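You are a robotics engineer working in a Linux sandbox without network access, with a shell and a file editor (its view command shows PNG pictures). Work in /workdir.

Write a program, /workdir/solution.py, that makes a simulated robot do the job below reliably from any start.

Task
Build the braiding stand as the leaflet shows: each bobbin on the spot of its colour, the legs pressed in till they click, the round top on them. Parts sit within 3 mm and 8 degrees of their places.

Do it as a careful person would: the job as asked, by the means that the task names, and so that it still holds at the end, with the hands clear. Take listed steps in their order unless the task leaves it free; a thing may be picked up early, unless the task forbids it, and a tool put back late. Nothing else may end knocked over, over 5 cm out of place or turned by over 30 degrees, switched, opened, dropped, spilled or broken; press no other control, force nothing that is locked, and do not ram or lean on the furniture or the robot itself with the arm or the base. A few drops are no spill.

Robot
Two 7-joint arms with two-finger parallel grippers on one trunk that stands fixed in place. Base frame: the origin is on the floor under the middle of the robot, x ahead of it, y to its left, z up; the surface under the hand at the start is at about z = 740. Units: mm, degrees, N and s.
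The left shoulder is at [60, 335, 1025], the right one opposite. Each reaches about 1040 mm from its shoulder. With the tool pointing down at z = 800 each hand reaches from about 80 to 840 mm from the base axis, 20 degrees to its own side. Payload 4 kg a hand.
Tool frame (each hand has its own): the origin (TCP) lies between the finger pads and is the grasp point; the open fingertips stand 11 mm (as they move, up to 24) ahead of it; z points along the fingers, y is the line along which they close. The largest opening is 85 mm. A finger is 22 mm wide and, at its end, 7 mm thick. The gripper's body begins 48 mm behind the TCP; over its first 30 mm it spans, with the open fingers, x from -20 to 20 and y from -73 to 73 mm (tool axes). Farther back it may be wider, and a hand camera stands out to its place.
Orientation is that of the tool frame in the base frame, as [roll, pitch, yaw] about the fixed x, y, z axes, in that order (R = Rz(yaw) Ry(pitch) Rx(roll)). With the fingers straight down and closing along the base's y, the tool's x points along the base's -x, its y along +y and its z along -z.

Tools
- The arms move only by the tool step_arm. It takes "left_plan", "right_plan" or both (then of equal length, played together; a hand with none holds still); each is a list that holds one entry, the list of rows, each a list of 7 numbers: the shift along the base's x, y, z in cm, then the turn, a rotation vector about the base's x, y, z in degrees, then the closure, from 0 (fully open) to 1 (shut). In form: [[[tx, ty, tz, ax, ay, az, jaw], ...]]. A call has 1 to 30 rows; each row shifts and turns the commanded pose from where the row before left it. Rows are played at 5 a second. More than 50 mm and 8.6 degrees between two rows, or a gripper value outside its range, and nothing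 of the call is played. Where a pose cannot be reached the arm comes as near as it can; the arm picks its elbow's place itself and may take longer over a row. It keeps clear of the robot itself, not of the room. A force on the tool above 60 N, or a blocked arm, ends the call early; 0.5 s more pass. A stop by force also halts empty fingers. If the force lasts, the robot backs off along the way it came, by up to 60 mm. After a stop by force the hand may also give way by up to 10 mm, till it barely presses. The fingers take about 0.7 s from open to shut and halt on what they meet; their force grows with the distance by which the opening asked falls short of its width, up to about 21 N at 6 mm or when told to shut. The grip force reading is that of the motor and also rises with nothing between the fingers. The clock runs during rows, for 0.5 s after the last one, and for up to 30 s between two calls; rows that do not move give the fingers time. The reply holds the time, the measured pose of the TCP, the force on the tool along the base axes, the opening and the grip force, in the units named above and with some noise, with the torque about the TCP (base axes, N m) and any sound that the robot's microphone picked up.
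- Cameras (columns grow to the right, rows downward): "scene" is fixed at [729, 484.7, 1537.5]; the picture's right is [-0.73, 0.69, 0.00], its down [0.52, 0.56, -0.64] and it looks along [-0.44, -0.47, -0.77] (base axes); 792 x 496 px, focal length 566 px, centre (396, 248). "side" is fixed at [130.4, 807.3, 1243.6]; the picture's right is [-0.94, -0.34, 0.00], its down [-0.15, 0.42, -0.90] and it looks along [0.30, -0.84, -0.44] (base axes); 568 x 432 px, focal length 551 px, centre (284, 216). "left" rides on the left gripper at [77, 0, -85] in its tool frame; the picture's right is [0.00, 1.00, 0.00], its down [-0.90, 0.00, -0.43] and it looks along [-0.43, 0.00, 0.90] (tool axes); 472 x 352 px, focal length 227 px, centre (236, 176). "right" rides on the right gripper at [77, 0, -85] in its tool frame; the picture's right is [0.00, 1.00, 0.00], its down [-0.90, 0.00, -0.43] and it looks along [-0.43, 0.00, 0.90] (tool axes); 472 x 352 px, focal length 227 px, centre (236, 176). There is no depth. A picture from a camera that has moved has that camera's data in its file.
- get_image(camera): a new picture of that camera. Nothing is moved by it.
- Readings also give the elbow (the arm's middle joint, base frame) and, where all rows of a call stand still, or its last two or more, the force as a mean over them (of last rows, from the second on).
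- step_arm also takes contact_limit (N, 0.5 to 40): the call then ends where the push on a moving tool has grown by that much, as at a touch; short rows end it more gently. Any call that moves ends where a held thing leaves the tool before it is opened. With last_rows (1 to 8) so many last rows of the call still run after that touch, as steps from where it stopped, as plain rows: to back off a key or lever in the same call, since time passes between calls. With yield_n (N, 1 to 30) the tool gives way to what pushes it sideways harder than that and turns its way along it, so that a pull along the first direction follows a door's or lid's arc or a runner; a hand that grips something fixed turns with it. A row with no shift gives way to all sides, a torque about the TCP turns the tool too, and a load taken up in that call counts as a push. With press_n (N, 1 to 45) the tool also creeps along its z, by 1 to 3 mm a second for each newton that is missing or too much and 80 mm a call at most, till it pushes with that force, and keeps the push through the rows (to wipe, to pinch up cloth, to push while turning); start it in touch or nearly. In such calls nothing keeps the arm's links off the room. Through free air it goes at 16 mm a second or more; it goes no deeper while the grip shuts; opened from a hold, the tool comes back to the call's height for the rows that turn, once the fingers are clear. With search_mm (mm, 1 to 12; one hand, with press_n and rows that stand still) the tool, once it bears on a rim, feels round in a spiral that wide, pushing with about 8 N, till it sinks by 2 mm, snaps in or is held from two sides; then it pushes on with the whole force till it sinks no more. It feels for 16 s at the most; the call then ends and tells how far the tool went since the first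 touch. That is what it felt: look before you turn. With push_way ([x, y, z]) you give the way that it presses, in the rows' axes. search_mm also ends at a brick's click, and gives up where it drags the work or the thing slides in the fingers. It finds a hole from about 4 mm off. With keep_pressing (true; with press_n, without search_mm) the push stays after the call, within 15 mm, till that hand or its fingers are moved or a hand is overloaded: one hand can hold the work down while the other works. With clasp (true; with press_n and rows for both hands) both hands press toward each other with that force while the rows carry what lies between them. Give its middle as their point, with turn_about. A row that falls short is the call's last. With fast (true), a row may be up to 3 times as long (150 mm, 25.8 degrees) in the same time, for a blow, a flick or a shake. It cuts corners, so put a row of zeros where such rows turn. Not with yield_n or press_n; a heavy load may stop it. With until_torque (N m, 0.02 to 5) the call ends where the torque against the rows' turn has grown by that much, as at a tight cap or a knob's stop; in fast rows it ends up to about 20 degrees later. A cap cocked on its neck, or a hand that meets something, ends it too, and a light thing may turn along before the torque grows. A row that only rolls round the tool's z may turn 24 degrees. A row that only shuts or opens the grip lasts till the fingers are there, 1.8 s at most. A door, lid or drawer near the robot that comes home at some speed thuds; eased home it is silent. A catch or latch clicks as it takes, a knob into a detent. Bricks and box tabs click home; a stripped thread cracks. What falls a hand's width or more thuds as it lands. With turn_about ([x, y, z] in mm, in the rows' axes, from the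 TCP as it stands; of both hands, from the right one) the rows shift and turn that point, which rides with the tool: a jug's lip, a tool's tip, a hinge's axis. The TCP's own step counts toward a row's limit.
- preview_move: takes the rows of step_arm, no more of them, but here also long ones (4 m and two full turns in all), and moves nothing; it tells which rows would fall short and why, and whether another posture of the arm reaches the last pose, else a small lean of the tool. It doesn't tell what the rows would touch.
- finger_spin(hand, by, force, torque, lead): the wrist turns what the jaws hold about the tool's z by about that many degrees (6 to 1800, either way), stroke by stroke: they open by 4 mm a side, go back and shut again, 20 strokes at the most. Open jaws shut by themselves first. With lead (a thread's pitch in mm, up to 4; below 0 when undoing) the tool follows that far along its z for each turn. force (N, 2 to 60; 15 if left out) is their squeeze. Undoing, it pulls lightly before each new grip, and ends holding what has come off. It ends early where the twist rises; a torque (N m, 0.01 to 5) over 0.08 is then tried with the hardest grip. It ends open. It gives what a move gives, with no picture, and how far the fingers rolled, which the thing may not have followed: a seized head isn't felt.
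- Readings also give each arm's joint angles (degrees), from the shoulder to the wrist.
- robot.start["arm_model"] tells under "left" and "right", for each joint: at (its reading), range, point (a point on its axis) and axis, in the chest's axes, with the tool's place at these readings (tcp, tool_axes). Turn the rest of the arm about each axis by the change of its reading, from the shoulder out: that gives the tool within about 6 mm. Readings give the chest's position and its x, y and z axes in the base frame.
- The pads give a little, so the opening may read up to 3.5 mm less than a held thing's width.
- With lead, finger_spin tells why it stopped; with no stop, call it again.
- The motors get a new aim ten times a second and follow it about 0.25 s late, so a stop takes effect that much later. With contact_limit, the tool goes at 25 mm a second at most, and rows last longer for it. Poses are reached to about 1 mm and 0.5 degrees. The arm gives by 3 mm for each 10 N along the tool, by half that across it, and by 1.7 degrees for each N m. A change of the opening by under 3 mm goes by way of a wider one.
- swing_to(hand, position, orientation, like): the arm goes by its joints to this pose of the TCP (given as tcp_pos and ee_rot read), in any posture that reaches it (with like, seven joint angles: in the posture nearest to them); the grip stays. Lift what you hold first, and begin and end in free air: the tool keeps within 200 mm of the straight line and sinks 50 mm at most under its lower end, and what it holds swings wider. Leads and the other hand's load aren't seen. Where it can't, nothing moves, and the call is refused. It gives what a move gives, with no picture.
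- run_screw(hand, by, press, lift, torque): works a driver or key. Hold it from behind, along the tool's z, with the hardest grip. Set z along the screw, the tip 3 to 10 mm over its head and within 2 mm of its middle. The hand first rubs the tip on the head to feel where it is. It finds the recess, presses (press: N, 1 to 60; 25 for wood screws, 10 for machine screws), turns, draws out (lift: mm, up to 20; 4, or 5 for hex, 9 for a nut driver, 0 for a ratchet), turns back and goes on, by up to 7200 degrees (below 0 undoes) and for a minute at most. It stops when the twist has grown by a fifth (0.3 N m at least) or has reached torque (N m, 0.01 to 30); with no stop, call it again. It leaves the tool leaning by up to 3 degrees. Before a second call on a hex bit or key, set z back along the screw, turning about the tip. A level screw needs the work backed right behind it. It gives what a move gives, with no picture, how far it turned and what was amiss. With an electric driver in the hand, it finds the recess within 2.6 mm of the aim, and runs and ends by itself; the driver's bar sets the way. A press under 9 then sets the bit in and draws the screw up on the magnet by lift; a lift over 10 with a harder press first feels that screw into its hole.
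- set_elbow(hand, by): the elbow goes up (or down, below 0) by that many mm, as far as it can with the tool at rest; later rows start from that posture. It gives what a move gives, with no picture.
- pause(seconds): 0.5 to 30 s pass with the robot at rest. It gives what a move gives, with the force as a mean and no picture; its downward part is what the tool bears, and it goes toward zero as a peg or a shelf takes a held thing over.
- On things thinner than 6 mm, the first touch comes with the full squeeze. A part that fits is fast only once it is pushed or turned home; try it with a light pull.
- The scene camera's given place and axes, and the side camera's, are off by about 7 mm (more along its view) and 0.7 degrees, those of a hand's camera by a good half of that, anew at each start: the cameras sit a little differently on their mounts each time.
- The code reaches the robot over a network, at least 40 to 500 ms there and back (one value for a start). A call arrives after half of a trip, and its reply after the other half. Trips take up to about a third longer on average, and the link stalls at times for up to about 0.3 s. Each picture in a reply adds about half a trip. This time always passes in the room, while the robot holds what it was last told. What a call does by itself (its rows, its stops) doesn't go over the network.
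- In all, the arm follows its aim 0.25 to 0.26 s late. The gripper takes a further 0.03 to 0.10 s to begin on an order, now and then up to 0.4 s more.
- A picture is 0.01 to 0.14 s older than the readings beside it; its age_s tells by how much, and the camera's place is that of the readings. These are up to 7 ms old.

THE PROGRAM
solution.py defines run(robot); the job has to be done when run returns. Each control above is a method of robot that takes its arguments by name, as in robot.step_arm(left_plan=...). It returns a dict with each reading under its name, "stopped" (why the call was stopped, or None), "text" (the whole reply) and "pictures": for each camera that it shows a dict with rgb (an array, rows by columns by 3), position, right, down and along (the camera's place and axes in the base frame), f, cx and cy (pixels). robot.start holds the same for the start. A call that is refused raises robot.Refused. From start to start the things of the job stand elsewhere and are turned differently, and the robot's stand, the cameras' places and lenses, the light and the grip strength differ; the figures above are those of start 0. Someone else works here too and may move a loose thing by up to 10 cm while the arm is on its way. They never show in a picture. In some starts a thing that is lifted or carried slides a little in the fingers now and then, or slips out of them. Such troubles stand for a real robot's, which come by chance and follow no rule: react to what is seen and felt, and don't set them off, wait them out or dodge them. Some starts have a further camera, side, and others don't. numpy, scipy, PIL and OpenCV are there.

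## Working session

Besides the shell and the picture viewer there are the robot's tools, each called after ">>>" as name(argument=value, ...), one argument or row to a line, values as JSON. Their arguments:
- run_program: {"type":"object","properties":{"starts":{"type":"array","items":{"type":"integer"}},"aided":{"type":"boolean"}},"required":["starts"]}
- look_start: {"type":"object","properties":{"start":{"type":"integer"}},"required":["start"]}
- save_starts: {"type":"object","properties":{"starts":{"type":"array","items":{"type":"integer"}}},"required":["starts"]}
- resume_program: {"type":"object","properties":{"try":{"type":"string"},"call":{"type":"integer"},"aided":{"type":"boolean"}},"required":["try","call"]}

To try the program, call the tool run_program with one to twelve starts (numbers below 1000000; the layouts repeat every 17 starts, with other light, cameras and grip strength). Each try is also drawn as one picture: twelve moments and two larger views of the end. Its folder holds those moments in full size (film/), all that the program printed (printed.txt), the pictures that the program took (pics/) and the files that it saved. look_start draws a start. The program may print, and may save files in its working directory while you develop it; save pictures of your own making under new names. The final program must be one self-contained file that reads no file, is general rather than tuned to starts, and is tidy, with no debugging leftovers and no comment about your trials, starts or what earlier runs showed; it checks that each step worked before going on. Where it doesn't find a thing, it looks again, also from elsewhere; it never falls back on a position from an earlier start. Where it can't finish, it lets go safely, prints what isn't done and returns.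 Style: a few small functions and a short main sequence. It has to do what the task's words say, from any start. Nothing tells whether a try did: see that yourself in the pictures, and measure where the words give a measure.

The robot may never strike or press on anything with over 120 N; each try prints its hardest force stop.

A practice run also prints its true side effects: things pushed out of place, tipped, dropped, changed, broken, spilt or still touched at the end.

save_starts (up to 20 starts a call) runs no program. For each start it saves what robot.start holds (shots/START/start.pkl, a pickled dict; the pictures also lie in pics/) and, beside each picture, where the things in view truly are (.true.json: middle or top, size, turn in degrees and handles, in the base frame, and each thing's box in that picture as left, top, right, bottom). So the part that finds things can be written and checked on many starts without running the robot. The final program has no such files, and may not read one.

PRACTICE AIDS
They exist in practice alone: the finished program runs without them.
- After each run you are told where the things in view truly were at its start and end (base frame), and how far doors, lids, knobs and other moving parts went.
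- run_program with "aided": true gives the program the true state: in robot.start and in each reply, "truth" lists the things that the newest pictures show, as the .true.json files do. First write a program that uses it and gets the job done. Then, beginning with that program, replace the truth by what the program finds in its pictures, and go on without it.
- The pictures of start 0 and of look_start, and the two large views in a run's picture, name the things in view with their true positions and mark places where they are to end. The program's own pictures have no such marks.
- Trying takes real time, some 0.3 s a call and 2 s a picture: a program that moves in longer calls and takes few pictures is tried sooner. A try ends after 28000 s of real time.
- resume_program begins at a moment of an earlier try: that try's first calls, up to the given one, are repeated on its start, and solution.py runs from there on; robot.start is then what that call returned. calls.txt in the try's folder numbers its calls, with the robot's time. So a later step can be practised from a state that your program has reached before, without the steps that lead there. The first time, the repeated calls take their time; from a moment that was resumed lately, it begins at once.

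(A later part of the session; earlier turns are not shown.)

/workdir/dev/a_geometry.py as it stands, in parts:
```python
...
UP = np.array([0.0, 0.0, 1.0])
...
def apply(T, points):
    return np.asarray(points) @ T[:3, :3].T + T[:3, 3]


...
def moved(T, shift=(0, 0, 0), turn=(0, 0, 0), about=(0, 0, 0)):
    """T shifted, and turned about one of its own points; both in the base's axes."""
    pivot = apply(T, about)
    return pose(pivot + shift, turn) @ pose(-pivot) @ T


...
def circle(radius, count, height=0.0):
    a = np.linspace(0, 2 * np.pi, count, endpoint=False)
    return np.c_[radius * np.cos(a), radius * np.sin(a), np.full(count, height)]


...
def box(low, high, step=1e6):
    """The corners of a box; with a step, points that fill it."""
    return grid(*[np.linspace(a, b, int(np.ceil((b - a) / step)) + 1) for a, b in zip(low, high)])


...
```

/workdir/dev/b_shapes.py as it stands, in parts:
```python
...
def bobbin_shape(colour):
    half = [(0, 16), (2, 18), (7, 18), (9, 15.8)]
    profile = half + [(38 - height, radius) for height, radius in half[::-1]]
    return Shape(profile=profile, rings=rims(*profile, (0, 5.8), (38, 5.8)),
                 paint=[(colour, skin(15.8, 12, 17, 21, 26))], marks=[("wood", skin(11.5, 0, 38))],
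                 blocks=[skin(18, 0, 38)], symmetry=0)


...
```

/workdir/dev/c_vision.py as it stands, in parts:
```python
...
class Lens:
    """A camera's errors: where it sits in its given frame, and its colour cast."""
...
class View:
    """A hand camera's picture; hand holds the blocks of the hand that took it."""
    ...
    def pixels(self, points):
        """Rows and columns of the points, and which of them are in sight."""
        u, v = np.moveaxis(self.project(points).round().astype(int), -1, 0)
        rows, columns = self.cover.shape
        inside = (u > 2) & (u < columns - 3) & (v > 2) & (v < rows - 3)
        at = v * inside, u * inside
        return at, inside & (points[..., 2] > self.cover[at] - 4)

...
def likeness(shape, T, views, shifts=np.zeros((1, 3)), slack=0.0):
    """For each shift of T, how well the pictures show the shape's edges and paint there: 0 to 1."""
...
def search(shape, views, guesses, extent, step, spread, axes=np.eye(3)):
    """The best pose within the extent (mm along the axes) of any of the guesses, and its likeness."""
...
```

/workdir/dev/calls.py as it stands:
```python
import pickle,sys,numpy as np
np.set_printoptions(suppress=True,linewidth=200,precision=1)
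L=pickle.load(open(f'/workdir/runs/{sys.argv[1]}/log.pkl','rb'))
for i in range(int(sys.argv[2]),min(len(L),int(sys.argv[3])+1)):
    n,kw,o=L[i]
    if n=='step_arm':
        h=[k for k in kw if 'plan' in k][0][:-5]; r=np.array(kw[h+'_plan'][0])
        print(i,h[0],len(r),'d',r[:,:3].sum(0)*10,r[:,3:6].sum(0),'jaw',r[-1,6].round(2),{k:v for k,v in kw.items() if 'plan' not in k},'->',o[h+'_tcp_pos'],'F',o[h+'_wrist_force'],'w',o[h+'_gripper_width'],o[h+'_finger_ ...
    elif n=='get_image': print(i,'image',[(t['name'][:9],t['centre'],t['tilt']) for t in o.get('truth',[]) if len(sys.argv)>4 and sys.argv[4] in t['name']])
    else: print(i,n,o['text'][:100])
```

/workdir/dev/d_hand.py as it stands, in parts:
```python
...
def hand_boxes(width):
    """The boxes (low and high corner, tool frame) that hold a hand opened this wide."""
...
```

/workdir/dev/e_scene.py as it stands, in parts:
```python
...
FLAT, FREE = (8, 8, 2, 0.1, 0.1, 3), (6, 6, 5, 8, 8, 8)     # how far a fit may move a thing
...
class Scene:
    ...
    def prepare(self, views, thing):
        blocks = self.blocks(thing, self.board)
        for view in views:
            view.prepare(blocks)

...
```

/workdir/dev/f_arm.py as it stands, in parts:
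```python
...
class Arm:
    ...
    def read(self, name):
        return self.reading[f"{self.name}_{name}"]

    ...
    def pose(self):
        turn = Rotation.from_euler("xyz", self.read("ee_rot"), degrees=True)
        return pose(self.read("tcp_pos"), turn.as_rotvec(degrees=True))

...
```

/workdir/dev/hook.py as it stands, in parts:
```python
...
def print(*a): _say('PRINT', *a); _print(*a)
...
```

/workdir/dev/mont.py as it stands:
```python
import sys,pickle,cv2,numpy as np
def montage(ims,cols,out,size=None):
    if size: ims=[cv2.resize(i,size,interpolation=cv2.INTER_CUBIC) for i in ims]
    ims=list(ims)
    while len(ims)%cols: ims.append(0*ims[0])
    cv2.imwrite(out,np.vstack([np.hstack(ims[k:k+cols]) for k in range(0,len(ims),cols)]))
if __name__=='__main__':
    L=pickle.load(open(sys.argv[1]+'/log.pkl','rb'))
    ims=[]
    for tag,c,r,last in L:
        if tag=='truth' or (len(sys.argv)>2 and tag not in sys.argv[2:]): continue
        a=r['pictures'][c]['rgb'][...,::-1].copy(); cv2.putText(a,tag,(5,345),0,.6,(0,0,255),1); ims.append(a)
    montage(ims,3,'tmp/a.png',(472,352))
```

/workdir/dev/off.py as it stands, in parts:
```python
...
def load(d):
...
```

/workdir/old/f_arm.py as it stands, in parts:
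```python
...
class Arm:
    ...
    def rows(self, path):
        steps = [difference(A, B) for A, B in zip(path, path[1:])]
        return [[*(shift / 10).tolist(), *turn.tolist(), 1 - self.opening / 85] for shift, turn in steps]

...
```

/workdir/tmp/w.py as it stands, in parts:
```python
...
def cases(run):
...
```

>>> run_program(
  starts=[104,121,107,110,105,113,109,117],
  aided=true,
)

```text
start 104: the program ran to its end; ended at 715 s after 473 calls; force stops 0; side effects: none; picture: runs/021_start104/film.png
truly, at the start (base frame, mm): round braiding top middle [605.0, -290.0, 773.0], turned -90.0 degrees; red silk bobbin middle [390.0, -187.0, 771.0], turned 6.0 degrees; blue silk bobbin middle [408.0, 309.0, 771.0], turned -180.0 degrees; yellow silk bobbin middle [526.0, 298.0, 771.0], turned 64.0 degrees; green silk bobbin middle [452.0, -289.0, 771.0], turned 165.0 degrees; brass counterweight middle [352.0, -21.0, 754.0], turned -90.0 degrees; stand leg middle [560.0, 215.0, 860.0], turned -90.0 degrees; stand leg middle [560.0, 155.0, 860.0], turned -90.0 degrees; stand leg middle [630.0, 215.0, 860.0], turned -90.0 degrees; stand leg middle [630.0, 155.0, 860.0], turned -90.0 degrees; braiding stand base middle [560.0, -45.0, 773.0], turned -90.0 degrees; braiding stand board middle [540.0, -45.0, 756.0], turned -90.0 degrees
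truly, at the end (base frame, mm): round braiding top middle [560.0, -45.0, 961.0], turned 0.0 degrees; red silk bobbin middle [490.0, -46.0, 791.0], turned 14.0 degrees; blue silk bobbin middle [560.0, -116.0, 791.0], turned 136.0 degrees; yellow silk bobbin middle [630.0, -44.0, 791.0], turned 19.0 degrees; green silk bobbin middle [560.0, 24.0, 791.0], turned 141.0 degrees; brass counterweight middle [560.0, -45.0, 788.0], turned 145.0 degrees; stand leg middle [518.0, -3.0, 860.0], turned -120.0 degrees; stand leg middle [518.0, -87.0, 860.0], turned -130.0 degrees; stand leg middle [602.0, -3.0, 860.0], turned -105.0 degrees; stand leg middle [602.0, -87.0, 860.0], turned -153.0 degrees
Trying again: the counterweight had to be moved first.
Trying again: the red bobbin slipped out of the fingers.
Trying again: the green bobbin slipped out of the fingers.
The braiding stand is built.

start 121: the program ran to its end; ended at 1114 s after 605 calls; force stops 0; side effects: none; picture: runs/021_start121/film.png
truly, at the start (base frame, mm): round braiding top middle [605.0, -290.0, 773.0], turned -90.0 degrees; red silk bobbin middle [390.0, -187.0, 771.0], turned 6.0 degrees; blue silk bobbin middle [408.0, 309.0, 771.0], turned 180.0 degrees; yellow silk bobbin middle [526.0, 298.0, 771.0], turned 64.0 degrees; green silk bobbin middle [452.0, -289.0, 771.0], turned 165.0 degrees; brass counterweight middle [351.0, -22.0, 754.0], turned -90.0 degrees; stand leg middle [560.0, 215.0, 860.0], turned -90.0 degrees; stand leg middle [560.0, 155.0, 860.0], turned -90.0 degrees; stand leg middle [630.0, 215.0, 860.0], turned -90.0 degrees; stand leg middle [630.0, 155.0, 860.0], turned -90.0 degrees; braiding stand board middle [540.0, -45.0, 756.0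], turned -90.0 degrees; braiding stand base middle [560.0, -45.0, 773.0], turned -90.0 degrees
truly, at the end (base frame, mm): round braiding top middle [559.0, -45.0, 961.0], turned 0.0 degrees; red silk bobbin middle [490.0, -45.0, 791.0], turned 17.0 degrees; blue silk bobbin middle [559.0, -114.0, 791.0], turned 133.0 degrees; yellow silk bobbin middle [630.0, -44.0, 791.0], turned 19.0 degrees; green silk bobbin middle [559.0, 26.0, 791.0], turned -180.0 degrees; brass counterweight middle [560.0, -44.0, 788.0], turned 131.0 degrees; stand leg middle [518.0, -3.0, 860.0], turned -120.0 degrees; stand leg middle [518.0, -87.0, 860.0], turned -121.0 degrees; stand leg middle [602.0, -3.0, 860.0], turned 79.0 degrees; stand leg middle [602.0, -87.0, 860.0], turned -165.0 degrees
Trying again: the counterweight had to be moved first.
Trying again: the red bobbin slipped out of the fingers.
Trying again: the leg 4 slipped out of the fingers.
Trying again: the leg 4 had to be moved first.
The braiding stand is built.

start 107: the program ran to its end; ended at 676 s after 392 calls; force stops 0; side effects: none; picture: runs/021_start107/film.png
truly, at the start (base frame, mm): round braiding top middle [505.0, -290.0, 773.0], turned -90.0 degrees; red silk bobbin middle [313.0, -426.0, 759.0], turned 75.0 degrees; blue silk bobbin middle [617.0, 254.0, 763.0], turned 123.0 degrees; yellow silk bobbin middle [341.0, 179.0, 771.0], turned -105.0 degrees; green silk bobbin middle [380.0, -267.0, 771.0], turned -152.0 degrees; brass counterweight middle [313.0, -66.0, 776.0], turned -36.0 degrees; stand leg middle [460.0, 215.0, 860.0], turned -90.0 degrees; stand leg middle [460.0, 155.0, 860.0], turned -90.0 degrees; stand leg middle [530.0, 215.0, 860.0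], turned -90.0 degrees; stand leg middle [530.0, 155.0, 860.0], turned -90.0 degrees; braiding stand base middle [460.0, -45.0, 773.0], turned -90.0 degrees; braiding stand board middle [440.0, -45.0, 756.0], turned -90.0 degrees; braiding stand leaflet middle [773.0, -29.0, 873.0], turned -79.0 degrees
truly, at the end (base frame, mm): round braiding top middle [460.0, -45.0, 961.0], turned -90.0 degrees; red silk bobbin middle [390.0, -45.0, 791.0], turned -165.0 degrees; blue silk bobbin middle [460.0, -114.0, 791.0], turned 79.0 degrees; yellow silk bobbin middle [530.0, -45.0, 791.0], turned -135.0 degrees; green silk bobbin middle [461.0, 25.0, 791.0], turned -122.0 degrees; brass counterweight middle [461.0, -45.0, 788.0], turned -5.0 degrees; stand leg middle [418.0, -3.0, 860.0], turned -121.0 degrees; stand leg middle [418.0, -87.0, 860.0], turned -136.0 degrees; stand leg middle [502.0, -3.0, 860.0], turned -105.0 degrees; stand leg middle [502.0, -87.0, 860.0], turned -105.0 degrees
Trying again: the blue bobbin needs another grasp.
The braiding stand is built.

start 110: the program ran to its end; ended at 605 s after 397 calls; force stops 0; side effects: none; picture: runs/021_start110/film.png
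truly, at the start (base frame, mm): round braiding top middle [505.0, -290.0, 773.0], turned -90.0 degrees; red silk bobbin middle [291.0, -108.0, 771.0], turned 162.0 degrees; blue silk bobbin middle [641.0, 280.0, 758.0], turned 88.0 degrees; yellow silk bobbin middle [298.0, 123.0, 771.0], turned -43.0 degrees; green silk bobbin middle [293.0, 56.0, 771.0], turned -6.0 degrees; brass counterweight middle [363.0, 155.0, 776.0], turned -73.0 degrees; stand leg middle [460.0, 215.0, 860.0], turned -90.0 degrees; stand leg middle [460.0, 155.0, 860.0], turned -90.0 degrees; stand leg middle [530.0, 215.0, 860.0], turned -90.0 degrees; stand leg middle [530.0, 155.0, 860.0], turned -90.0 degrees; braiding stand base middle [460.0, -45.0, 773.0], turned -90.0 degrees; braiding stand board middle [440.0, -45.0, 756.0], turned -90.0 degrees; braiding stand leaflet middle [740.0, 3.0, 873.0], turned -91.0 degrees
truly, at the end (base frame, mm): round braiding top middle [461.0, -45.0, 961.0], turned -90.0 degrees; red silk bobbin middle [390.0, -44.0, 791.0], turned -153.0 degrees; blue silk bobbin middle [460.0, -114.0, 791.0], turned -146.0 degrees; yellow silk bobbin middle [530.0, -44.0, 791.0], turned -73.0 degrees; green silk bobbin middle [460.0, 26.0, 791.0], turned -20.0 degrees; brass counterweight middle [460.0, -44.0, 788.0], turned -103.0 degrees; stand leg middle [418.0, -3.0, 860.0], turned -121.0 degrees; stand leg middle [418.0, -87.0, 860.0], turned -120.0 degrees; stand leg middle [502.0, -3.0, 860.0], turned -120.0 degrees; stand leg middle [502.0, -87.0, 860.0], turned -105.0 degrees
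Trying again: the blue bobbin had to be moved first.
The braiding stand is built.

start 105: the program ran to its end; ended at 729 s after 419 calls; force stops 0; side effects: none; picture: runs/021_start105/film.png
truly, at the start (base frame, mm): round braiding top middle [455.0, -340.0, 773.0], turned -90.0 degrees; red silk bobbin middle [269.0, -501.0, 758.0], turned -178.0 degrees; blue silk bobbin middle [267.0, -116.0, 771.0], turned 97.0 degrees; yellow silk bobbin middle [251.0, 99.0, 771.0], turned -66.0 degrees; green silk bobbin middle [271.0, -36.0, 771.0], turned -17.0 degrees; brass counterweight middle [312.0, -405.0, 776.0], turned -86.0 degrees; stand leg middle [410.0, 165.0, 860.0], turned -90.0 degrees; stand leg middle [410.0, 105.0, 860.0], turned -90.0 degrees; stand leg middle [480.0, 165.0, 860.0], turned -90.0 degrees; stand leg middle [480.0, 105.0, 860.0], turned -90.0 degrees; braiding stand base middle [410.0, -95.0, 773.0], turned -90.0 degrees; braiding stand leaflet middle [698.0, -107.0, 873.0], turned -95.0 degrees; braiding stand board middle [390.0, -95.0, 756.0], turned -90.0 degrees
truly, at the end (base frame, mm): round braiding top middle [411.0, -95.0, 961.0], turned -90.0 degrees; red silk bobbin middle [339.0, -95.0, 791.0], turned 139.0 degrees; blue silk bobbin middle [409.0, -165.0, 791.0], turned 127.0 degrees; yellow silk bobbin middle [480.0, -95.0, 791.0], turned -110.0 degrees; green silk bobbin middle [410.0, -25.0, 791.0], turned 28.0 degrees; brass counterweight middle [410.0, -94.0, 788.0], turned 19.0 degrees; stand leg middle [368.0, -53.0, 860.0], turned -105.0 degrees; stand leg middle [368.0, -137.0, 860.0], turned -105.0 degrees; stand leg middle [452.0, -53.0, 860.0], turned -105.0 degrees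; stand leg middle [452.0, -137.0, 860.0], turned -120.0 degrees
Trying again: the red bobbin had to be moved first.
The braiding stand is built.

start 113: the program ran to its end; ended at 860 s after 411 calls; force stops 0; side effects: braid bobbin green on the floor; picture: runs/021_start113/film.png
truly, at the start (base frame, mm): round braiding top middle [505.0, -240.0, 773.0], turned -90.0 degrees; red silk bobbin middle [332.0, -192.0, 771.0], turned -17.0 degrees; blue silk bobbin middle [586.0, 177.0, 771.0], turned 19.0 degrees; yellow silk bobbin middle [369.0, 315.0, 771.0], turned 168.0 degrees; green silk bobbin middle [311.0, -66.0, 771.0], turned 37.0 degrees; brass counterweight middle [292.0, 147.0, 776.0], turned -143.0 degrees; stand leg middle [460.0, 265.0, 860.0], turned -90.0 degrees; stand leg middle [460.0, 205.0, 860.0], turned -90.0 degrees; stand leg middle [530.0, 265.0, 860.0], turned -90.0 degrees; stand leg middle [530.0, 205.0, 860.0], turned -90.0 degrees; braiding stand base middle [460.0, 5.0, 773.0], turned -90.0 degrees; braiding stand board middle [440.0, 5.0, 756.0], turned -90.0 degrees; braiding stand leaflet middle [742.0, 127.0, 873.0], turned -85.0 degrees
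truly, at the end (base frame, mm): round braiding top middle [505.0, -240.0, 773.0], turned -90.0 degrees; red silk bobbin middle [391.0, 4.0, 791.0], turned -1.0 degrees; blue silk bobbin middle [586.0, 177.0, 771.0], turned 19.0 degrees; yellow silk bobbin middle [369.0, 315.0, 771.0], turned 168.0 degrees; green silk bobbin middle [116.0, -234.0, 18.0], turned -132.0 degrees; brass counterweight middle [460.0, 5.0, 788.0], turned 172.0 degrees; stand leg middle [460.0, 265.0, 860.0], turned -90.0 degrees; stand leg middle [460.0, 205.0, 860.0], turned -90.0 degrees; stand leg middle [530.0, 265.0, 860.0], turned -90.0 degrees; stand leg middle [530.0, 205.0, 860.0], turned -90.0 degrees
Trying again: the green bobbin isn't where it was.
Trying again: the green bobbin is nowhere to be seen.
Trying again: the green bobbin is nowhere to be seen.
Trying again: the green bobbin is nowhere to be seen.
Trying again: the green bobbin is nowhere to be seen.
Giving up: the green bobbin is nowhere to be seen.
Not in place: green bobbin, yellow bobbin, blue bobbin, leg 1, leg 3, leg 2, leg 4, round top.

start 109: the program ran to its end; ended at 717 s after 369 calls; force stops 0; side effects: none; picture: runs/021_start109/film.png
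truly, at the start (base frame, mm): round braiding top middle [455.0, -290.0, 773.0], turned -90.0 degrees; red silk bobbin middle [378.0, -399.0, 771.0], turned -78.0 degrees; blue silk bobbin middle [325.0, 281.0, 771.0], turned -26.0 degrees; yellow silk bobbin middle [440.0, 301.0, 771.0], turned -179.0 degrees; green silk bobbin middle [332.0, -185.0, 771.0], turned 36.0 degrees; brass counterweight middle [268.0, -141.0, 776.0], turned -73.0 degrees; stand leg middle [410.0, 215.0, 860.0], turned -90.0 degrees; stand leg middle [410.0, 155.0, 860.0], turned -90.0 degrees; stand leg middle [480.0, 215.0, 860.0], turned -90.0 degrees; stand leg middle [480.0, 155.0, 860.0], turned -90.0 degrees; braiding stand base middle [410.0, -45.0, 773.0], turned -90.0 degrees; braiding stand board middle [390.0, -45.0, 756.0], turned -90.0 degrees; braiding stand leaflet middle [683.0, 9.0, 873.0], turned -86.0 degrees
truly, at the end (base frame, mm): round braiding top middle [411.0, -45.0, 961.0], turned -90.0 degrees; red silk bobbin middle [341.0, -46.0, 791.0], turned -34.0 degrees; blue silk bobbin middle [411.0, -115.0, 791.0], turned -71.0 degrees; yellow silk bobbin middle [481.0, -45.0, 791.0], turned 121.0 degrees; green silk bobbin middle [410.0, 25.0, 791.0], turned 66.0 degrees; brass counterweight middle [410.0, -46.0, 788.0], turned -57.0 degrees; stand leg middle [368.0, -3.0, 860.0], turned -120.0 degrees; stand leg middle [368.0, -87.0, 860.0], turned -120.0 degrees; stand leg middle [452.0, -3.0, 860.0], turned -120.0 degrees; stand leg middle [452.0, -87.0, 860.0], turned -105.0 degrees
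The braiding stand is built.

start 117: the program ran to its end; ended at 614 s after 410 calls; force stops 0; side effects: none; picture: runs/021_start117/film.png
truly, at the start (base frame, mm): round braiding top middle [455.0, -240.0, 773.0], turned -90.0 degrees; red silk bobbin middle [346.0, -225.0, 771.0], turned -88.0 degrees; blue silk bobbin middle [252.0, 173.0, 771.0], turned 94.0 degrees; yellow silk bobbin middle [528.0, 345.0, 771.0], turned -127.0 degrees; green silk bobbin middle [346.0, 135.0, 771.0], turned -97.0 degrees; brass counterweight middle [328.0, -328.0, 776.0], turned 69.0 degrees; stand leg middle [410.0, 265.0, 860.0], turned -90.0 degrees; stand leg middle [410.0, 205.0, 860.0], turned -90.0 degrees; stand leg middle [480.0, 265.0, 860.0], turned -90.0 degrees; stand leg middle [480.0, 205.0, 860.0], turned -90.0 degrees; braiding stand base middle [410.0, 5.0, 773.0], turned -90.0 degrees; braiding stand board middle [390.0, 5.0, 756.0], turned -90.0 degrees; braiding stand leaflet middle [695.0, 123.0, 873.0], turned -93.0 degrees
truly, at the end (base frame, mm): round braiding top middle [411.0, 5.0, 961.0], turned 0.0 degrees; red silk bobbin middle [340.0, 5.0, 791.0], turned -87.0 degrees; blue silk bobbin middle [410.0, -64.0, 791.0], turned 35.0 degrees; yellow silk bobbin middle [480.0, 5.0, 791.0], turned -171.0 degrees; green silk bobbin middle [410.0, 75.0, 791.0], turned -109.0 degrees; brass counterweight middle [410.0, 5.0, 788.0], turned 160.0 degrees; stand leg middle [368.0, 47.0, 860.0], turned -119.0 degrees; stand leg middle [368.0, -37.0, 860.0], turned -119.0 degrees; stand leg middle [452.0, 47.0, 860.0], turned -119.0 degrees; stand leg middle [452.0, -37.0, 860.0], turned -120.0 degrees
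Trying again: the green bobbin isn't where it was.
The braiding stand is built.
```

```bash
cd /workdir; sed -n 18,50p runs/021_start113/trace.txt | cut -c1-260; python dev/calls.py 021_start113 122 170 green | cut -c1-200
```

```text
[65 125s p20] tune left True 
[79 152s p24] calibrate [-1.6 -2.7 -2.4 -0.1 -0.  -0.1] [0.9, 0.87, 0.88, 0.88, 0.94, 0.88, 0.94, 0.88] at [459.9   6.3 773.7] tilt 0.0/0 err [-0.1  1.3  0.7] 
[79 152s p24] tune right True 
[81 152s p24] choose_grasp ===== counterweight right w28/42 in part [-0.  0. 34.] [  0.   0. -10.] at [291.9 146.4 785.8] z [  0.   0. -10.] posture [ 539.    46.3 -115.7] 
[88 161s p26] confirm counterweight True 0.78 (0.78/0.80) at [292.3 148.5 775.9] tilt 0.3/0 err [ 0.3  1.5 -0.1] 
[92 166s p27] check_grip 0.78/0.77 0.78/0.80 w 28.3 grip [ 1.1  1.3 10.1] TRUE [ 1.9 -0.4  9.9] axis [0.1 0.1] at [292.7 149.7 775.8] tilt 0.0/0 err [ 0.7  1.7 -0.2] off [-166.9  143.6  -12.9] 
[96 171s p28] check_grip 0.71/0.71 0.71/0.69 w 28.3 grip [ 1.3  1.  11.4] TRUE [ 2.9 -0.1 10.2] axis [0.  0.1] at [458.9   5.5 824.8] tilt 0.2/0 err [ 1.9 -0.5 -1.2] off [-0.9 -0.8 36.1] 
[96 171s p28] confirm base True 0.92 (0.92/0.92) at [460.    6.2 773.7] tilt 0.0/0 err [0.  1.2 0.7] 
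[98 172s p29] check_grip 0.69/0.69 0.69/0.67 w 28.3 grip [ 1.3  1.  11. ] TRUE [ 2.5  0.1 10. ] axis [0. 0.] at [458.6   6.8 803. ] tilt 0.3/0 err [ 1.6 -0.2 -1. ] off [-1.5  0.7 14.4] 
[98 172s p29] confirm base True 0.91 (0.91/0.91) at [460.1   6.3 773.8] tilt 0.0/0 err [0.1 1.3 0.8] 
[100 174s p30] check_grip 0.70/0.69 0.70/0.63 w 28.3 grip [ 1.2  0.9 11.8] TRUE [ 2.1  0.5 10. ] axis [-0. -0.] at [460.8   6.6 802.2] tilt 0.3/0 err [ 0.8 -0.4 -1.8] off [ 0.8  0.5 13.4] 
[100 174s p30] confirm base True 0.91 (0.91/0.91) at [459.9   6.4 773.8] tilt 0.0/0 err [-0.1  1.4  0.8] 
[102 175s p31] check_grip 0.67/0.67 0.67/0.60 w 28.3 grip [ 1.3  0.8 11.5] TRUE [ 2.2 -0.4 10.3] axis [-0.  -0.1] at [460.5   7.1 803.8] tilt 0.2/0 err [ 1.5  0.1 -1.2] off [ 0.6  0.7 15. ] 
[102 175s p31] confirm base True 0.90 (0.90/0.91) at [459.8   6.5 773.8] tilt 0.0/0 err [-0.2  1.5  0.8] 
[104 177s p32] check_grip 0.69/0.69 0.69/0.57 w 28.3 grip [ 1.3  0.9 11.6] TRUE [1.9 0.6 9.8] axis [-0.1 -0.2] at [459.6   6.7 804.2] tilt 0.2/0 err [ 0.6 -0.3 -1.8] off [-0.   0.3 15.4] 
[104 177s p32] confirm base True 0.92 (0.92/0.92) at [459.9   6.5 773.8] tilt 0.0/0 err [-0.1  1.5  0.8] 
[105 179s p32]    > stopped in row 2 (right hand): touch {'contact_limit': 9} [[0.5, -1.1, 0.7]]
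[105 179s p32] insert True short -2.4 
[111 184s p34] confirm counterweight True 0.73 (0.73/0.71) at [460.1   6.  787.4] tilt 1.9/0 err [ 1.1  1.  -0.6] 
[115 195s p34] choose_grasp ===== red bobbin left w36/50 in part [-0.  0. 26.] [  0.   0. -10.] at [ 332.6 -192.1  777.8] z [ -0.  -0. -10.] posture [596.7  53.8 -92.7] (6s)
[122 205s p36] confirm red bobbin True 0.76 (0.76/0.76) at [ 332.4 -192.3  770.7] tilt 0.9/0 err [ 0.4 -0.3 -0.3] 
[126 211s p37] check_grip 0.82/0.82 0.82/0.82 w 36.1 grip [-0.1  0.8  6.9] TRUE [-0.6  0.6  6.6] axis [ 0.1 -0. ] at [ 332.5 -191.9  770.7] tilt 0.0/0 err [ 0.5  0.1 -0.3] off [ -57.7 -198.3  -20.9] 
[130 216s p37]    > heard: thud {} [[0.2, -0.1, -0.4]]
[131 216s p38] check_grip 0.76/0.76 0.76/0.76 w 36.1 grip [-0.2  0.9  7.4] TRUE [-0.5 -0.3  6.7] axis [0.2 0. ] at [390.    8.4 843.3] tilt 0.1/0 err [ 1.  -0.6 -0.7] off [ 0.1  2.  51.5] 
[131 216s p38] confirm base True 0.89 (0.89/0.91) at [460.6   5.1 773. ] tilt 0.0/0 err [ 0.6  0.1 -0. ] 
[133 218s p39] check_grip 0.78/0.78 0.78/0.79 w 36.1 grip [-0.2  0.7  6.1] TRUE [-0.2  0.1  6.5] axis [ 0.2 -0. ] at [389.4   5.6 820.4] tilt 0.1/0 err [ 0.4 -0.4  0.4] off [-1.2  0.6 29.4] 
[133 218s p39] confirm base True 0.87 (0.87/0.88) at [460.4   5.  772.8] tilt 0.0/0 err [ 0.4 -0.  -0.2] 
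[135 220s p40] check_grip 0.78/0.78 0.78/0.78 w 36.1 grip [-0.2  0.5  7.2] TRUE [-0.3 -0.7  6. ] axis [ 0.2 -0. ] at [390.9   4.2 818.8] tilt 0.1/0 err [ 0.9 -0.8 -1.2] off [ 0.6 -0.7 28. ] 
[135 220s p40] confirm base True 0.88 (0.88/0.88) at [460.6   5.1 772.5] tilt 0.0/0 err [ 0.6  0.1 -0.5] 
[137 221s p41] check_grip 0.77/0.77 0.77/0.77 w 36.1 grip [-0.1  0.5  7.2] TRUE [-0.3 -0.7  6.1] axis [ 0.3 -0. ] at [391.    4.3 818.9] tilt 0.1/0 err [ 1.  -0.7 -1.1] off [ 0.4 -0.8 28.4] 
[137 221s p41] confirm base True 0.88 (0.88/0.88) at [460.6   5.1 772.4] tilt 0.0/0 err [ 0.6  0.1 -0.6] 
[138 224s p41]    > stopped in row 2 (left hand): touch {'contact_limit': 9} [[-1.3, 2.4, 1.8]]
[138 224s p41] insert True short -0.5 
122 image [('green sil', [343.0, -133.0, 771.0], 0)]
123 l 2 d [ -0.6   0.7 -15.3] [-0.1  0.1  0. ] jaw 0.41 {} -> [332.6, -192.7, 817.3] F [0.2, 0.7, 1.0] w 50.4 0.1 t 206.9  []
124 l 2 d [ -0.3   0.4 -39.5] [-0.1  0.1  0. ] jaw 0.41 {'contact_limit': 4} -> [332.1, -191.2, 777.5] F [-0.4, -0.7, 0.6] w 50.4 0.0 t 209.3  []
125 l 4 d [0. 0. 0.] [ 0.  0. -0.] jaw 1.0 {} -> [332.2, -191.2, 777.6] F [-0.6, -0.4, 0.8] w 36.1 32.1 t 211.0  []
126 image [('green sil', [343.0, -133.0, 771.0], 0)]
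127 l 2 d [ 0.  0. 15.] [ 0.  0. -0.] jaw 1.0 {} -> [332.9, -192.0, 792.8] F [-0.1, -0.1, 0.3] w 36.1 32.6 t 212.3  []
128 preview_move every row is in reach
129 l 4 d [29.5 46.2 26.8] [ 0. -0.  4.] jaw 1.0 {} -> [361.9, -146.3, 820.5] F [0.2, 0.0, 0.3] w 36.1 32.6 t 214.1  []
130 l 8 d [ 27.6 153.4  30.1] [ 0.3 -0.3 11.2] jaw 1.0 {} -> [389.5, 9.1, 850.7] F [0.2, -0.1, -0.4] w 36.1 33.4 t 216.3  ['heard: thud']
131 image [('green sil', [152.0, -296.0, 48.0], 39)]
132 l 2 d [  0.6  -3.4 -23.3] [-0.1  0.1  0. ] jaw 1.0 {'contact_limit': 4} -> [389.1, 6.2, 826.5] F [-0.4, 0.6, -0.1] w 36.1 32.7 t 218.4  []
133 image [('green sil', [115.0, -235.0, 18.0], 90)]
134 l 2 d [ 0.8 -0.5 -0.5] [-0.1 -0.   0. ] jaw 1.0 {'contact_limit': 4} -> [390.7, 4.7, 826.0] F [-0.1, -0.8, -0.7] w 36.1 32.1 t 219.8  []
135 image [('green sil', [115.0, -235.0, 18.0], 90)]
136 l 2 d [-0.2  0.5  0.4] [-0. -0.  0.] jaw 1.0 {'contact_limit': 4} -> [390.7, 4.7, 826.1] F [-0.5, 0.8, -0.1] w 36.1 32.3 t 221.1  []
137 image [('green sil', [115.0, -235.0, 18.0], 90)]
138 l 3 d [  0.    0.  -40.5] [ 0. -0.  0.] jaw 1.0 {'contact_limit': 9} -> [390.9, 4.5, 797.1] F [-1.3, 2.4, 1.8] w 36.1 32.7 t 223.8 stopped in row 2 (left hand): the force on the tool changed by as
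139 l 4 d [0. 0. 0.] [0. 0. 0.] jaw 0.41 {} -> [391.5, 3.3, 797.0] F [0.4, 0.4, -1.0] w 49.9 0.0 t 225.3  []
140 l 3 d [ 0.  0. 65.] [0. 0. 0.] jaw 0.41 {} -> [390.0, 4.3, 861.1] F [1.0, 0.9, 0.1] w 49.9 0.0 t 226.5  []
141 image [('green sil', [115.0, -234.0, 18.0], 90)]
142 l 3 d [ 49.7 -49.3  -0.1] [0. 0. 0.] jaw 0.41 {} -> [439.9, -46.4, 862.8] F [1.0, 0.3, -0.7] w 49.9 0.1 t 227.8  []
143 l 2 d [-0.2  1.4 -1.8] [ 0.1 -0.1  0.1] jaw 0.41 {} -> [439.3, -44.3, 860.7] F [-0.2, 0.2, 0.1] w 49.9 0.1 t 228.8  []
144 image [('green sil', [116.0, -234.0, 18.0], 90)]
145 preview_move every row is in reach
146 preview_move every row is in reach
147 l 4 d [0. 0. 0.] [0. 0. 0.] jaw 0.41 {} -> [439.3, -44.4, 860.7] F [-0.1, -1.7, -0.3] w 49.9 0.1 t 234.4  []
148 l 6 d [-109.1  -89.6  -11.9] [ -0.1   0.2 -30.1] jaw 0.41 {} -> [333.2, -135.0, 848.1] F [0.6, -1.0, -0.5] w 49.9 0.0 t 236.2  []
149 l 2 d [-3.   1.  -0.3] [-0.2  0.  -0.5] jaw 0.41 {} -> [328.8, -133.6, 846.9] F [0.0, -0.1, -0.4] w 49.9 0.0 t 237.2  []
150 image [('green sil', [116.0, -234.0, 18.0], 90)]
151 l 3 d [-16.7  67.2 -11.8] [0.2 0.3 0.4] jaw 0.41 {} -> [314.8, -65.4, 836.1] F [-0.6, -0.4, 0.8] w 49.9 0.0 t 238.5  []
152 l 2 d [-2.7 -1.  -3.3] [ 0.  -0.4 -0.1] jaw 0.41 {} -> [310.7, -66.6, 832.6] F [-0.8, 0.1, 0.2] w 49.9 0.2 t 239.6  []
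153 image [('green sil', [116.0, -234.0, 18.0], 90)]
154 l 2 d [0.  0.  6.8] [0. 0. 0.] jaw 0.41 {} -> [309.5, -66.9, 840.6] F [0.0, 1.0, -0.2] w 49.9 0.0 t 241.5  []
155 l 21 d [140.5 626.9 269.4] [-0.2 -0.2 80. ] jaw 0.41 {} -> [450.7, 561.3, 1107.6] F [0.5, 0.4, 0.9] w 49.9 0.0 t 246.3  []
156 r 14 d [-155.2  384.9 -121.7] [ 21.2 -18.7  60.7] jaw 0.51 {} -> [292.1, -177.7, 988.9] F [-0.1, 0.1, 0.2] w 41.9 0.0 t 249.7  []
157 r 2 d [ 0.2  0.4 -4.8] [-0.1  0.  -0. ] jaw 0.51 {} -> [293.5, -176.3, 984.6] F [0.4, -0.7, -0.5] w 41.9 0.1 t 250.7  []
158 image [('green sil', [116.0, -234.0, 18.0], 90)]
159 r 2 d [0.  0.  1.5] [-0.  0.  0.] jaw 0.51 {} -> [294.1, -176.0, 986.1] F [0.1, 0.2, -0.5] w 41.9 0.1 t 251.8  []
160 r 10 d [-71.4 108.4   8. ] [-35.4 -26.3  41. ] jaw 0.51 {} -> [219.9, -67.1, 992.8] F [-0.2, -0.6, -0.2] w 41.9 0.1 t 254.5  []
161 image [('green sil', [116.0, -234.0, 18.0], 90)]
162 r 2 d [0.  0.  3.1] [0. 0. 0.] jaw 0.51 {} -> [220.5, -68.1, 996.6] F [-0.5, 0.4, 0.6] w 41.9 0.0 t 255.6  []
163 r 18 d [ 87.4 -29.3  11.6] [  27.7   28.2 -111.9] jaw 0.51 {} -> [308.0, -98.8, 1007.4] F [0.6, 0.5, 0.2] w 41.9 0.0 t 259.8  []
164 image [('green sil', [116.0, -234.0, 18.0], 90)]
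165 r 23 d [-51.7  73.1  -5.3] [-32.6 -10.9 152.7] jaw 0.51 {} -> [255.2, -25.6, 1002.3] F [0.1, -0.4, 0.1] w 41.9 0.1 t 265.1  []
166 r 2 d [ 1.1 -0.1 -1.6] [0.1 0.2 0. ] jaw 0.51 {} -> [256.9, -25.0, 1000.0] F [-0.3, 0.7, 0.0] w 41.9 0.1 t 266.1  []
167 image [('green sil', [116.0, -234.0, 18.0], 90)]
168 r 2 d [0.  0.  3.7] [ 0. -0. -0.] jaw 0.51 {} -> [257.0, -25.2, 1004.7] F [0.1, 0.2, -0.2] w 41.9 0.0 t 270.9  []
169 r 21 d [ 193.  -534.8  105.3] [  24.6    3.8 -136.9] jaw 0.51 {} -> [447.2, -559.8, 1110.4] F [-1.0, 0.2, -0.2] w 41.9 0.1 t 275.7  []
170 swing_to time_s: 280.0
left_tcp_pos: [450.8, 561.1, 1107.5]
left_ee_rot: [179.9, -0.2, 94.7]
left_wrist_force
```

```bash
cd /workdir; cat > tmp/s1.py <<'E'
import pickle,glob,re,numpy as np
np.set_printoptions(suppress=True,linewidth=200,precision=0)
for d in sorted(glob.glob('/workdir/runs/0*')):
    try: tr=open(d+'/trace.txt').read()
    except Exception: continue
    ev=re.findall(r'\[(\d+) [^\]]*\] PRINT Trying again: the (.*?) slipped',tr)
    if not ev: continue
    L=pickle.load(open(d+'/log.pkl','rb'))
    drops=[int(x) for x in re.findall(r'\[(\d+) [^\]]*\] DROP',tr)]
    for n,name in ev:
        n=int(n);key=name.split()[0]
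        if key=='leg': continue
        i=next((i for i in range(max(1,n-3),n+1) if 'left the tool' in L[i][2]['text']),n)
        kw,o=L[i][1:];h=[k for k in kw if 'plan' in k][0][:-5];r=np.array(kw[h+'_plan'][0])
        tt=[[t for t in x[2].get('truth',[]) if key in t['name']] for x in L[n:n+25] if x[0]=='get_image'];tt=[t[0] for t in tt if t]
        p=np.array(o[h+'_tcp_pos']);b=[t for x in L[:n] for t in x[2].get('truth',[]) if 'base' in t['name']]
        if not b: continue
        b=np.array(b[-1]['centre'])
        print(d[-12:],'F' if any(abs(x-i)<3 for x in drops) else 'real',key[:6],'h %3d'%(p[2]-752-28),'v %3d'%(np.linalg.norm(r[0,:2])*50),'rel base',(p-b)[:2],'->',(np.array(tt[-1]['centre'])-p)[:2] if tt else None,tt and (tt[-1]['centre'][2],tt[-1]['tilt']))
E
python tmp/s1.py
```

```text
/015_start20 real red h  80 v   0 rel base [-143. -336.] -> [ -5. -96.] (759.0, 180)
/015_start24 real counte h  80 v 173 rel base [ 2. -0.] -> [-58. -42.] (796.0, 0)
/016_start34 F yellow h  99 v   0 rel base [-100.  172.] -> [53. 45.] (771.0, 180)
/016_start34 F blue h  99 v   0 rel base [-89.  94.] -> [-17.  22.] (770.0, 90)
/016_start38 F green h 100 v   0 rel base [ 10. -35.] -> [-0.  1.] (791.0, 0)
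/016_start38 F blue h 249 v   0 rel base [ 64. 217.] -> [-68.  19.] (790.0, 90)
/016_start41 F counte h  81 v   0 rel base [-112.  -76.] -> [0. 1.] (776.0, 0)
/016_start41 F green h  98 v   0 rel base [-22.  21.] -> [-44.  36.] (790.0, 90)
/016_start41 real green h  89 v  71 rel base [-7. 77.] -> [168. -27.] (758.0, 90)
/016_start44 F green h  73 v   0 rel base [-286.  -65.] -> [ 3. 33.] (64.0, 90)
/016_start47 F counte h  90 v   0 rel base [  22. -210.] -> [-386.  403.] (14.0, 90)
/016_start49 F counte h 100 v   0 rel base [-14. -46.] -> [3. 2.] (796.0, 0)
/016_start49 F red h  79 v   0 rel base [-71. -60.] -> [2. 0.] (791.0, 0)
/017_start53 real blue h  32 v 178 rel base [-152.  130.] -> [ 8. 63.] (770.0, 90)
/017_start56 real yellow h  47 v 177 rel base [-128.  108.] -> [ 3. 11.] (771.0, 0)
/017_start56 real blue h  80 v   0 rel base [156. 298.] -> [-229.  468.] (758.0, 90)
/017_start57 real yellow h  33 v   0 rel base [-81. 257.] -> [-3. -1.] (771.0, 0)
/017_start57 real yellow h 105 v  93 rel base [-9. 63.] -> [-91.  99.] (770.0, 90)
/019_start68 real counte h 145 v   0 rel base [-32. -10.] -> [-83. -31.] (776.0, 0)
/019_start68 real red h 117 v   0 rel base [ -79. -126.] -> [ -12. -129.] (771.0, 0)
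/019_start68 real green h 149 v   0 rel base [-68. -56.] -> [-48. -93.] (771.0, 0)
/019_start68 real blue h 146 v   0 rel base [-79.  77.] -> [-44.  71.] (771.0, 0)
/019_start71 real counte h 134 v   0 rel base [-1.  4.] -> [  3. -31.] (786.0, 90)
/019_start71 real red h  95 v   0 rel base [-139. -310.] -> [ -3. -96.] (758.0, 90)
/019_start71 real green h 149 v   0 rel base [-9. 68.] -> [-223.  -45.] (743.0, 90)
/019_start73 real counte h 130 v   0 rel base [-3.  0.] -> [-75. -29.] (796.0, 0)
/019_start73 real green h 151 v   0 rel base [-34. -52.] -> [ -29. -101.] (771.0, 0)
/019_start73 real yellow h 112 v   0 rel base [-124.  122.] -> [ 1. 70.] (770.0, 90)
/019_start73 real blue h 184 v   0 rel base [152. 210.] -> [ 8. 71.] (758.0, 90)
/019_start74 real counte h 135 v   0 rel base [ -7. -14.] -> [-38. -69.] (796.0, 0)
/019_start74 real red h 126 v   0 rel base [-70. -73.] -> [   3. -100.] (771.0, 0)
/019_start74 real yellow h 190 v   0 rel base [12. 80.] -> [-67.  87.] (771.0, 0)
/019_start77 real counte h 132 v   0 rel base [  9. -15.] -> [  66. -112.] (776.0, 0)
/019_start77 real green h 146 v   0 rel base [-2. 70.] -> [ -12. -109.] (790.0, 90)
/019_start78 real counte h 119 v   0 rel base [-84. 110.] -> [-22.  98.] (776.0, 0)
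/019_start78 real red h 105 v   0 rel base [ -77. -157.] -> [  -7. -125.] (771.0, 0)
/019_start78 real green h 124 v   0 rel base [ -81. -100.] -> [-29. -72.] (771.0, 0)
/019_start78 real yellow h 135 v   0 rel base [146. 117.] -> [49. 67.] (758.0, 90)
/019_start81 real red h 117 v   0 rel base [ -97. -118.] -> [-32. -80.] (770.0, 90)
/019_start81 real green h 151 v   0 rel base [-60.  39.] -> [-92. -52.] (771.0, 0)
/019_start81 real yellow h 107 v   0 rel base [-127.  151.] -> [-17. 128.] (771.0, 0)
/019_start81 real blue h 156 v   0 rel base [-30. -48.] -> [-235.  112.] (18.0, 90)
/019_start83 real counte h 150 v   0 rel base [-20. -86.] -> [-229.  -25.] (60.0, 90)
/020_start91 real counte h  57 v 114 rel base [-43. -50.] -> [-42. -96.] (776.0, 0)
/020_start91 real green h  26 v 126 rel base [ -78. -197.] -> [  -2. -107.] (771.0, 0)
021_start104 real red h  69 v 109 rel base [-69.  -2.] -> [-46. -82.] (771.0, 0)
021_start104 real green h  47 v 114 rel base [ -72. -127.] -> [ -2. -77.] (771.0, 0)
021_start121 real red h  69 v 108 rel base [-90. -29.] -> [-57. -82.] (771.0, 0)
```

```bash
cd /workdir; grep -h "isn't where it was\|isn't seen" runs/0{0,1,2}*/trace.txt | sed 's/.*PRINT//' | sort | uniq -c; ls runs/021_start113/film | head -20; python - <<'E'
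import pickle,cv2,numpy as np
L=pickle.load(open('runs/021_start113/log.pkl','rb'))
ims=[L[i][2]['pictures']['left']['rgb'][...,::-1] for i in range(115,127) if L[i][0]=='get_image']
print([(i,[(t['name'][:5],t['centre']) for t in L[i][2]['truth'] if 'green' in t['name']]) for i in range(100,127) if L[i][0]=='get_image'])
cv2.imwrite('tmp/a.png',np.hstack(ims))
E
```

```text
      1  Trying again: the base isn't where it was.
      1  Trying again: the blue bobbin isn't where it was.
      4  Trying again: the counterweight isn't where it was.
      6  Trying again: the green bobbin isn't where it was.
      2  Trying again: the leg 2 isn't where it was.
      4  Trying again: the red bobbin isn't where it was.
      2  Trying again: the round top isn't seen in its place.
      1  Trying again: the yellow bobbin isn't seen in its place.
      5  the blue bobbin isn't where it was
      1  the leg 2 isn't where it was
      1  the leg 4 isn't seen in the fingers
00_0s.png
01_26s.png
02_48s.png
03_117s.png
04_152s.png
05_191s.png
06_238s.png
07_305s.png
08_400s.png
09_585s.png
10_723s.png
11_860s.png
[(100, [('green', [311.0, -66.0, 771.0])]), (102, [('green', [311.0, -66.0, 771.0])]), (104, [('green', [311.0, -66.0, 771.0])]), (108, [('green', [311.0, -66.0, 771.0])]), (111, [('green', [311.0, -66.0, 771.0])]), (119, [('green', [343.0, -133.0, 771.0])]), (122, [('green', [343.0, -133.0, 771.0])]), (126, [('green', [343.0, -133.0, 771.0])])]grep: runs/00*/trace.txt: No such file or directory
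```

View /workdir/tmp/a.png

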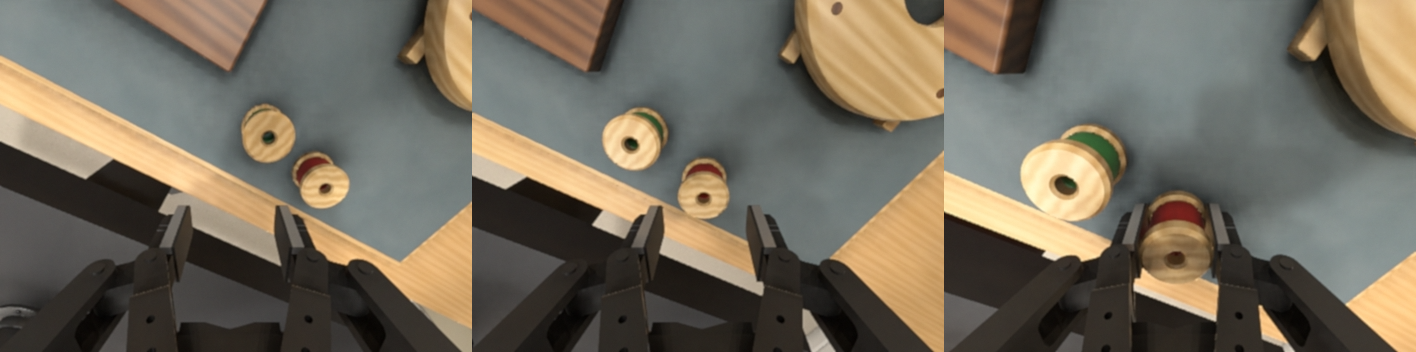

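View /workdir/runs/021_start117/film.png

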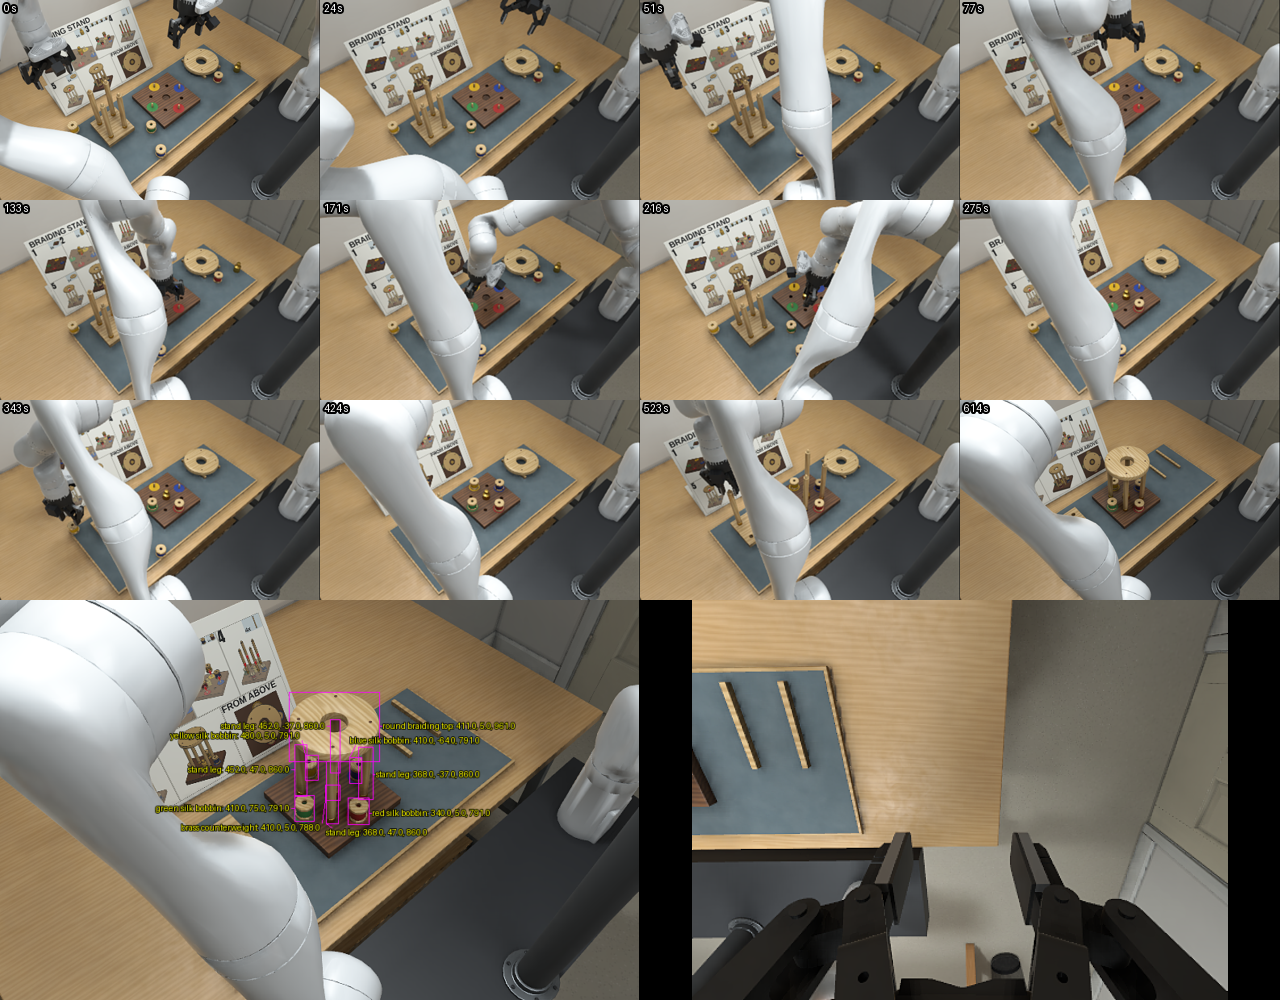

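```bash
cd /workdir; cat > tmp/r1.py <<'E'
exec(open('/workdir/dev/off.py').read())
rng=np.random.default_rng(0);rows=[]
for d in sorted(glob.glob('/workdir/runs/02[01]*')):
    C=pickle.load(open(d+'/cases.pkl','rb'));L=pickle.load(open(d+'/log.pkl','rb'))
    for c in C:
        if not c['first'] or 'top' in c['name']: continue
        idx=[i for i in range(c['n']-12,c['n']) if L[i][0]=='get_image'][-2:]
        views=[]
        for i in idx:
            o=next(L[j][2] for j in range(i,0,-1) if L[j][0]=='step_arm');h=c['side']
            T=pose(o[h+'_tcp_pos'],Rotation.from_euler('xyz',o[h+'_ee_rot'],degrees=True).as_rotvec(degrees=True))
            views.append(View(L[i][2]['pictures'][h],Lens(c['mount'],c['cast']),[apply(T,box(*b)) for b in hand_boxes(o[h+'_gripper_width'])[:7]]))
        tt={t['name']:t for i in idx for t in L[i][2]['truth']}
        for n,t in tt.items():
            if 'bobbin' in n and c['name'].split()[0] not in n and t['tilt'] in(0,180) and t['centre'][2]<780:
                sh=bobbin_shape(n.split()[0]);T=pose(np.array(t['centre'])-19*UP+rng.normal(0,1,3))
                bl=[b for b in c['blocks'] if norm(b.mean(0)-t['centre'])>8]
                for v in views: v.prepare(bl)
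                for gone in (0,1):
                    P=moved(T,circle(rng.uniform(25,100),36)[rng.integers(36)]) if gone else T
                    s=max(v.pixels(apply(P,sh.hull))[1].mean() for v in views)
                    rows.append((gone,s,likeness(sh,P,views,slack=2)[0],search(sh,views,[P],(6,6,0),3,FLAT)[1]))
R=np.array(rows)
for g in (0,1):
  for lo,hi in ((0,.3),(.3,.6),(.6,.8),(.8,1.01)):
    m=(R[:,0]==g)&(R[:,1]>=lo)&(R[:,1]<hi)
    if m.any(): print(g,lo,m.sum(),np.percentile(R[m,2],[0,10,50,90,100]),np.percentile(R[m,3],[0,10,50,90,100]))
E
time python tmp/r1.py
```

```text
0 0 85 [0.   0.   0.   0.23 0.58] [0.   0.   0.   0.29 0.73]
0 0.3 21 [0.22 0.39 0.6  0.76 0.83] [0.15 0.31 0.65 0.79 0.86]
0 0.6 7 [0.49 0.65 0.77 0.83 0.84] [0.35 0.57 0.77 0.8  0.81]
0 0.8 38 [0.29 0.57 0.76 0.86 0.91] [0.22 0.44 0.75 0.83 0.86]
1 0 92 [0.   0.   0.   0.   0.07] [0.   0.   0.   0.01 0.29]
1 0.3 8 [0.   0.   0.02 0.19 0.31] [0.   0.   0.03 0.2  0.26]
1 0.6 10 [0.   0.   0.02 0.07 0.13] [0.   0.   0.02 0.06 0.06]
1 0.8 41 [0.   0.   0.01 0.09 0.34] [0.   0.   0.01 0.08 0.24]
real	0m18.792s
user	0m18.135s
sys	0m0.912s
```

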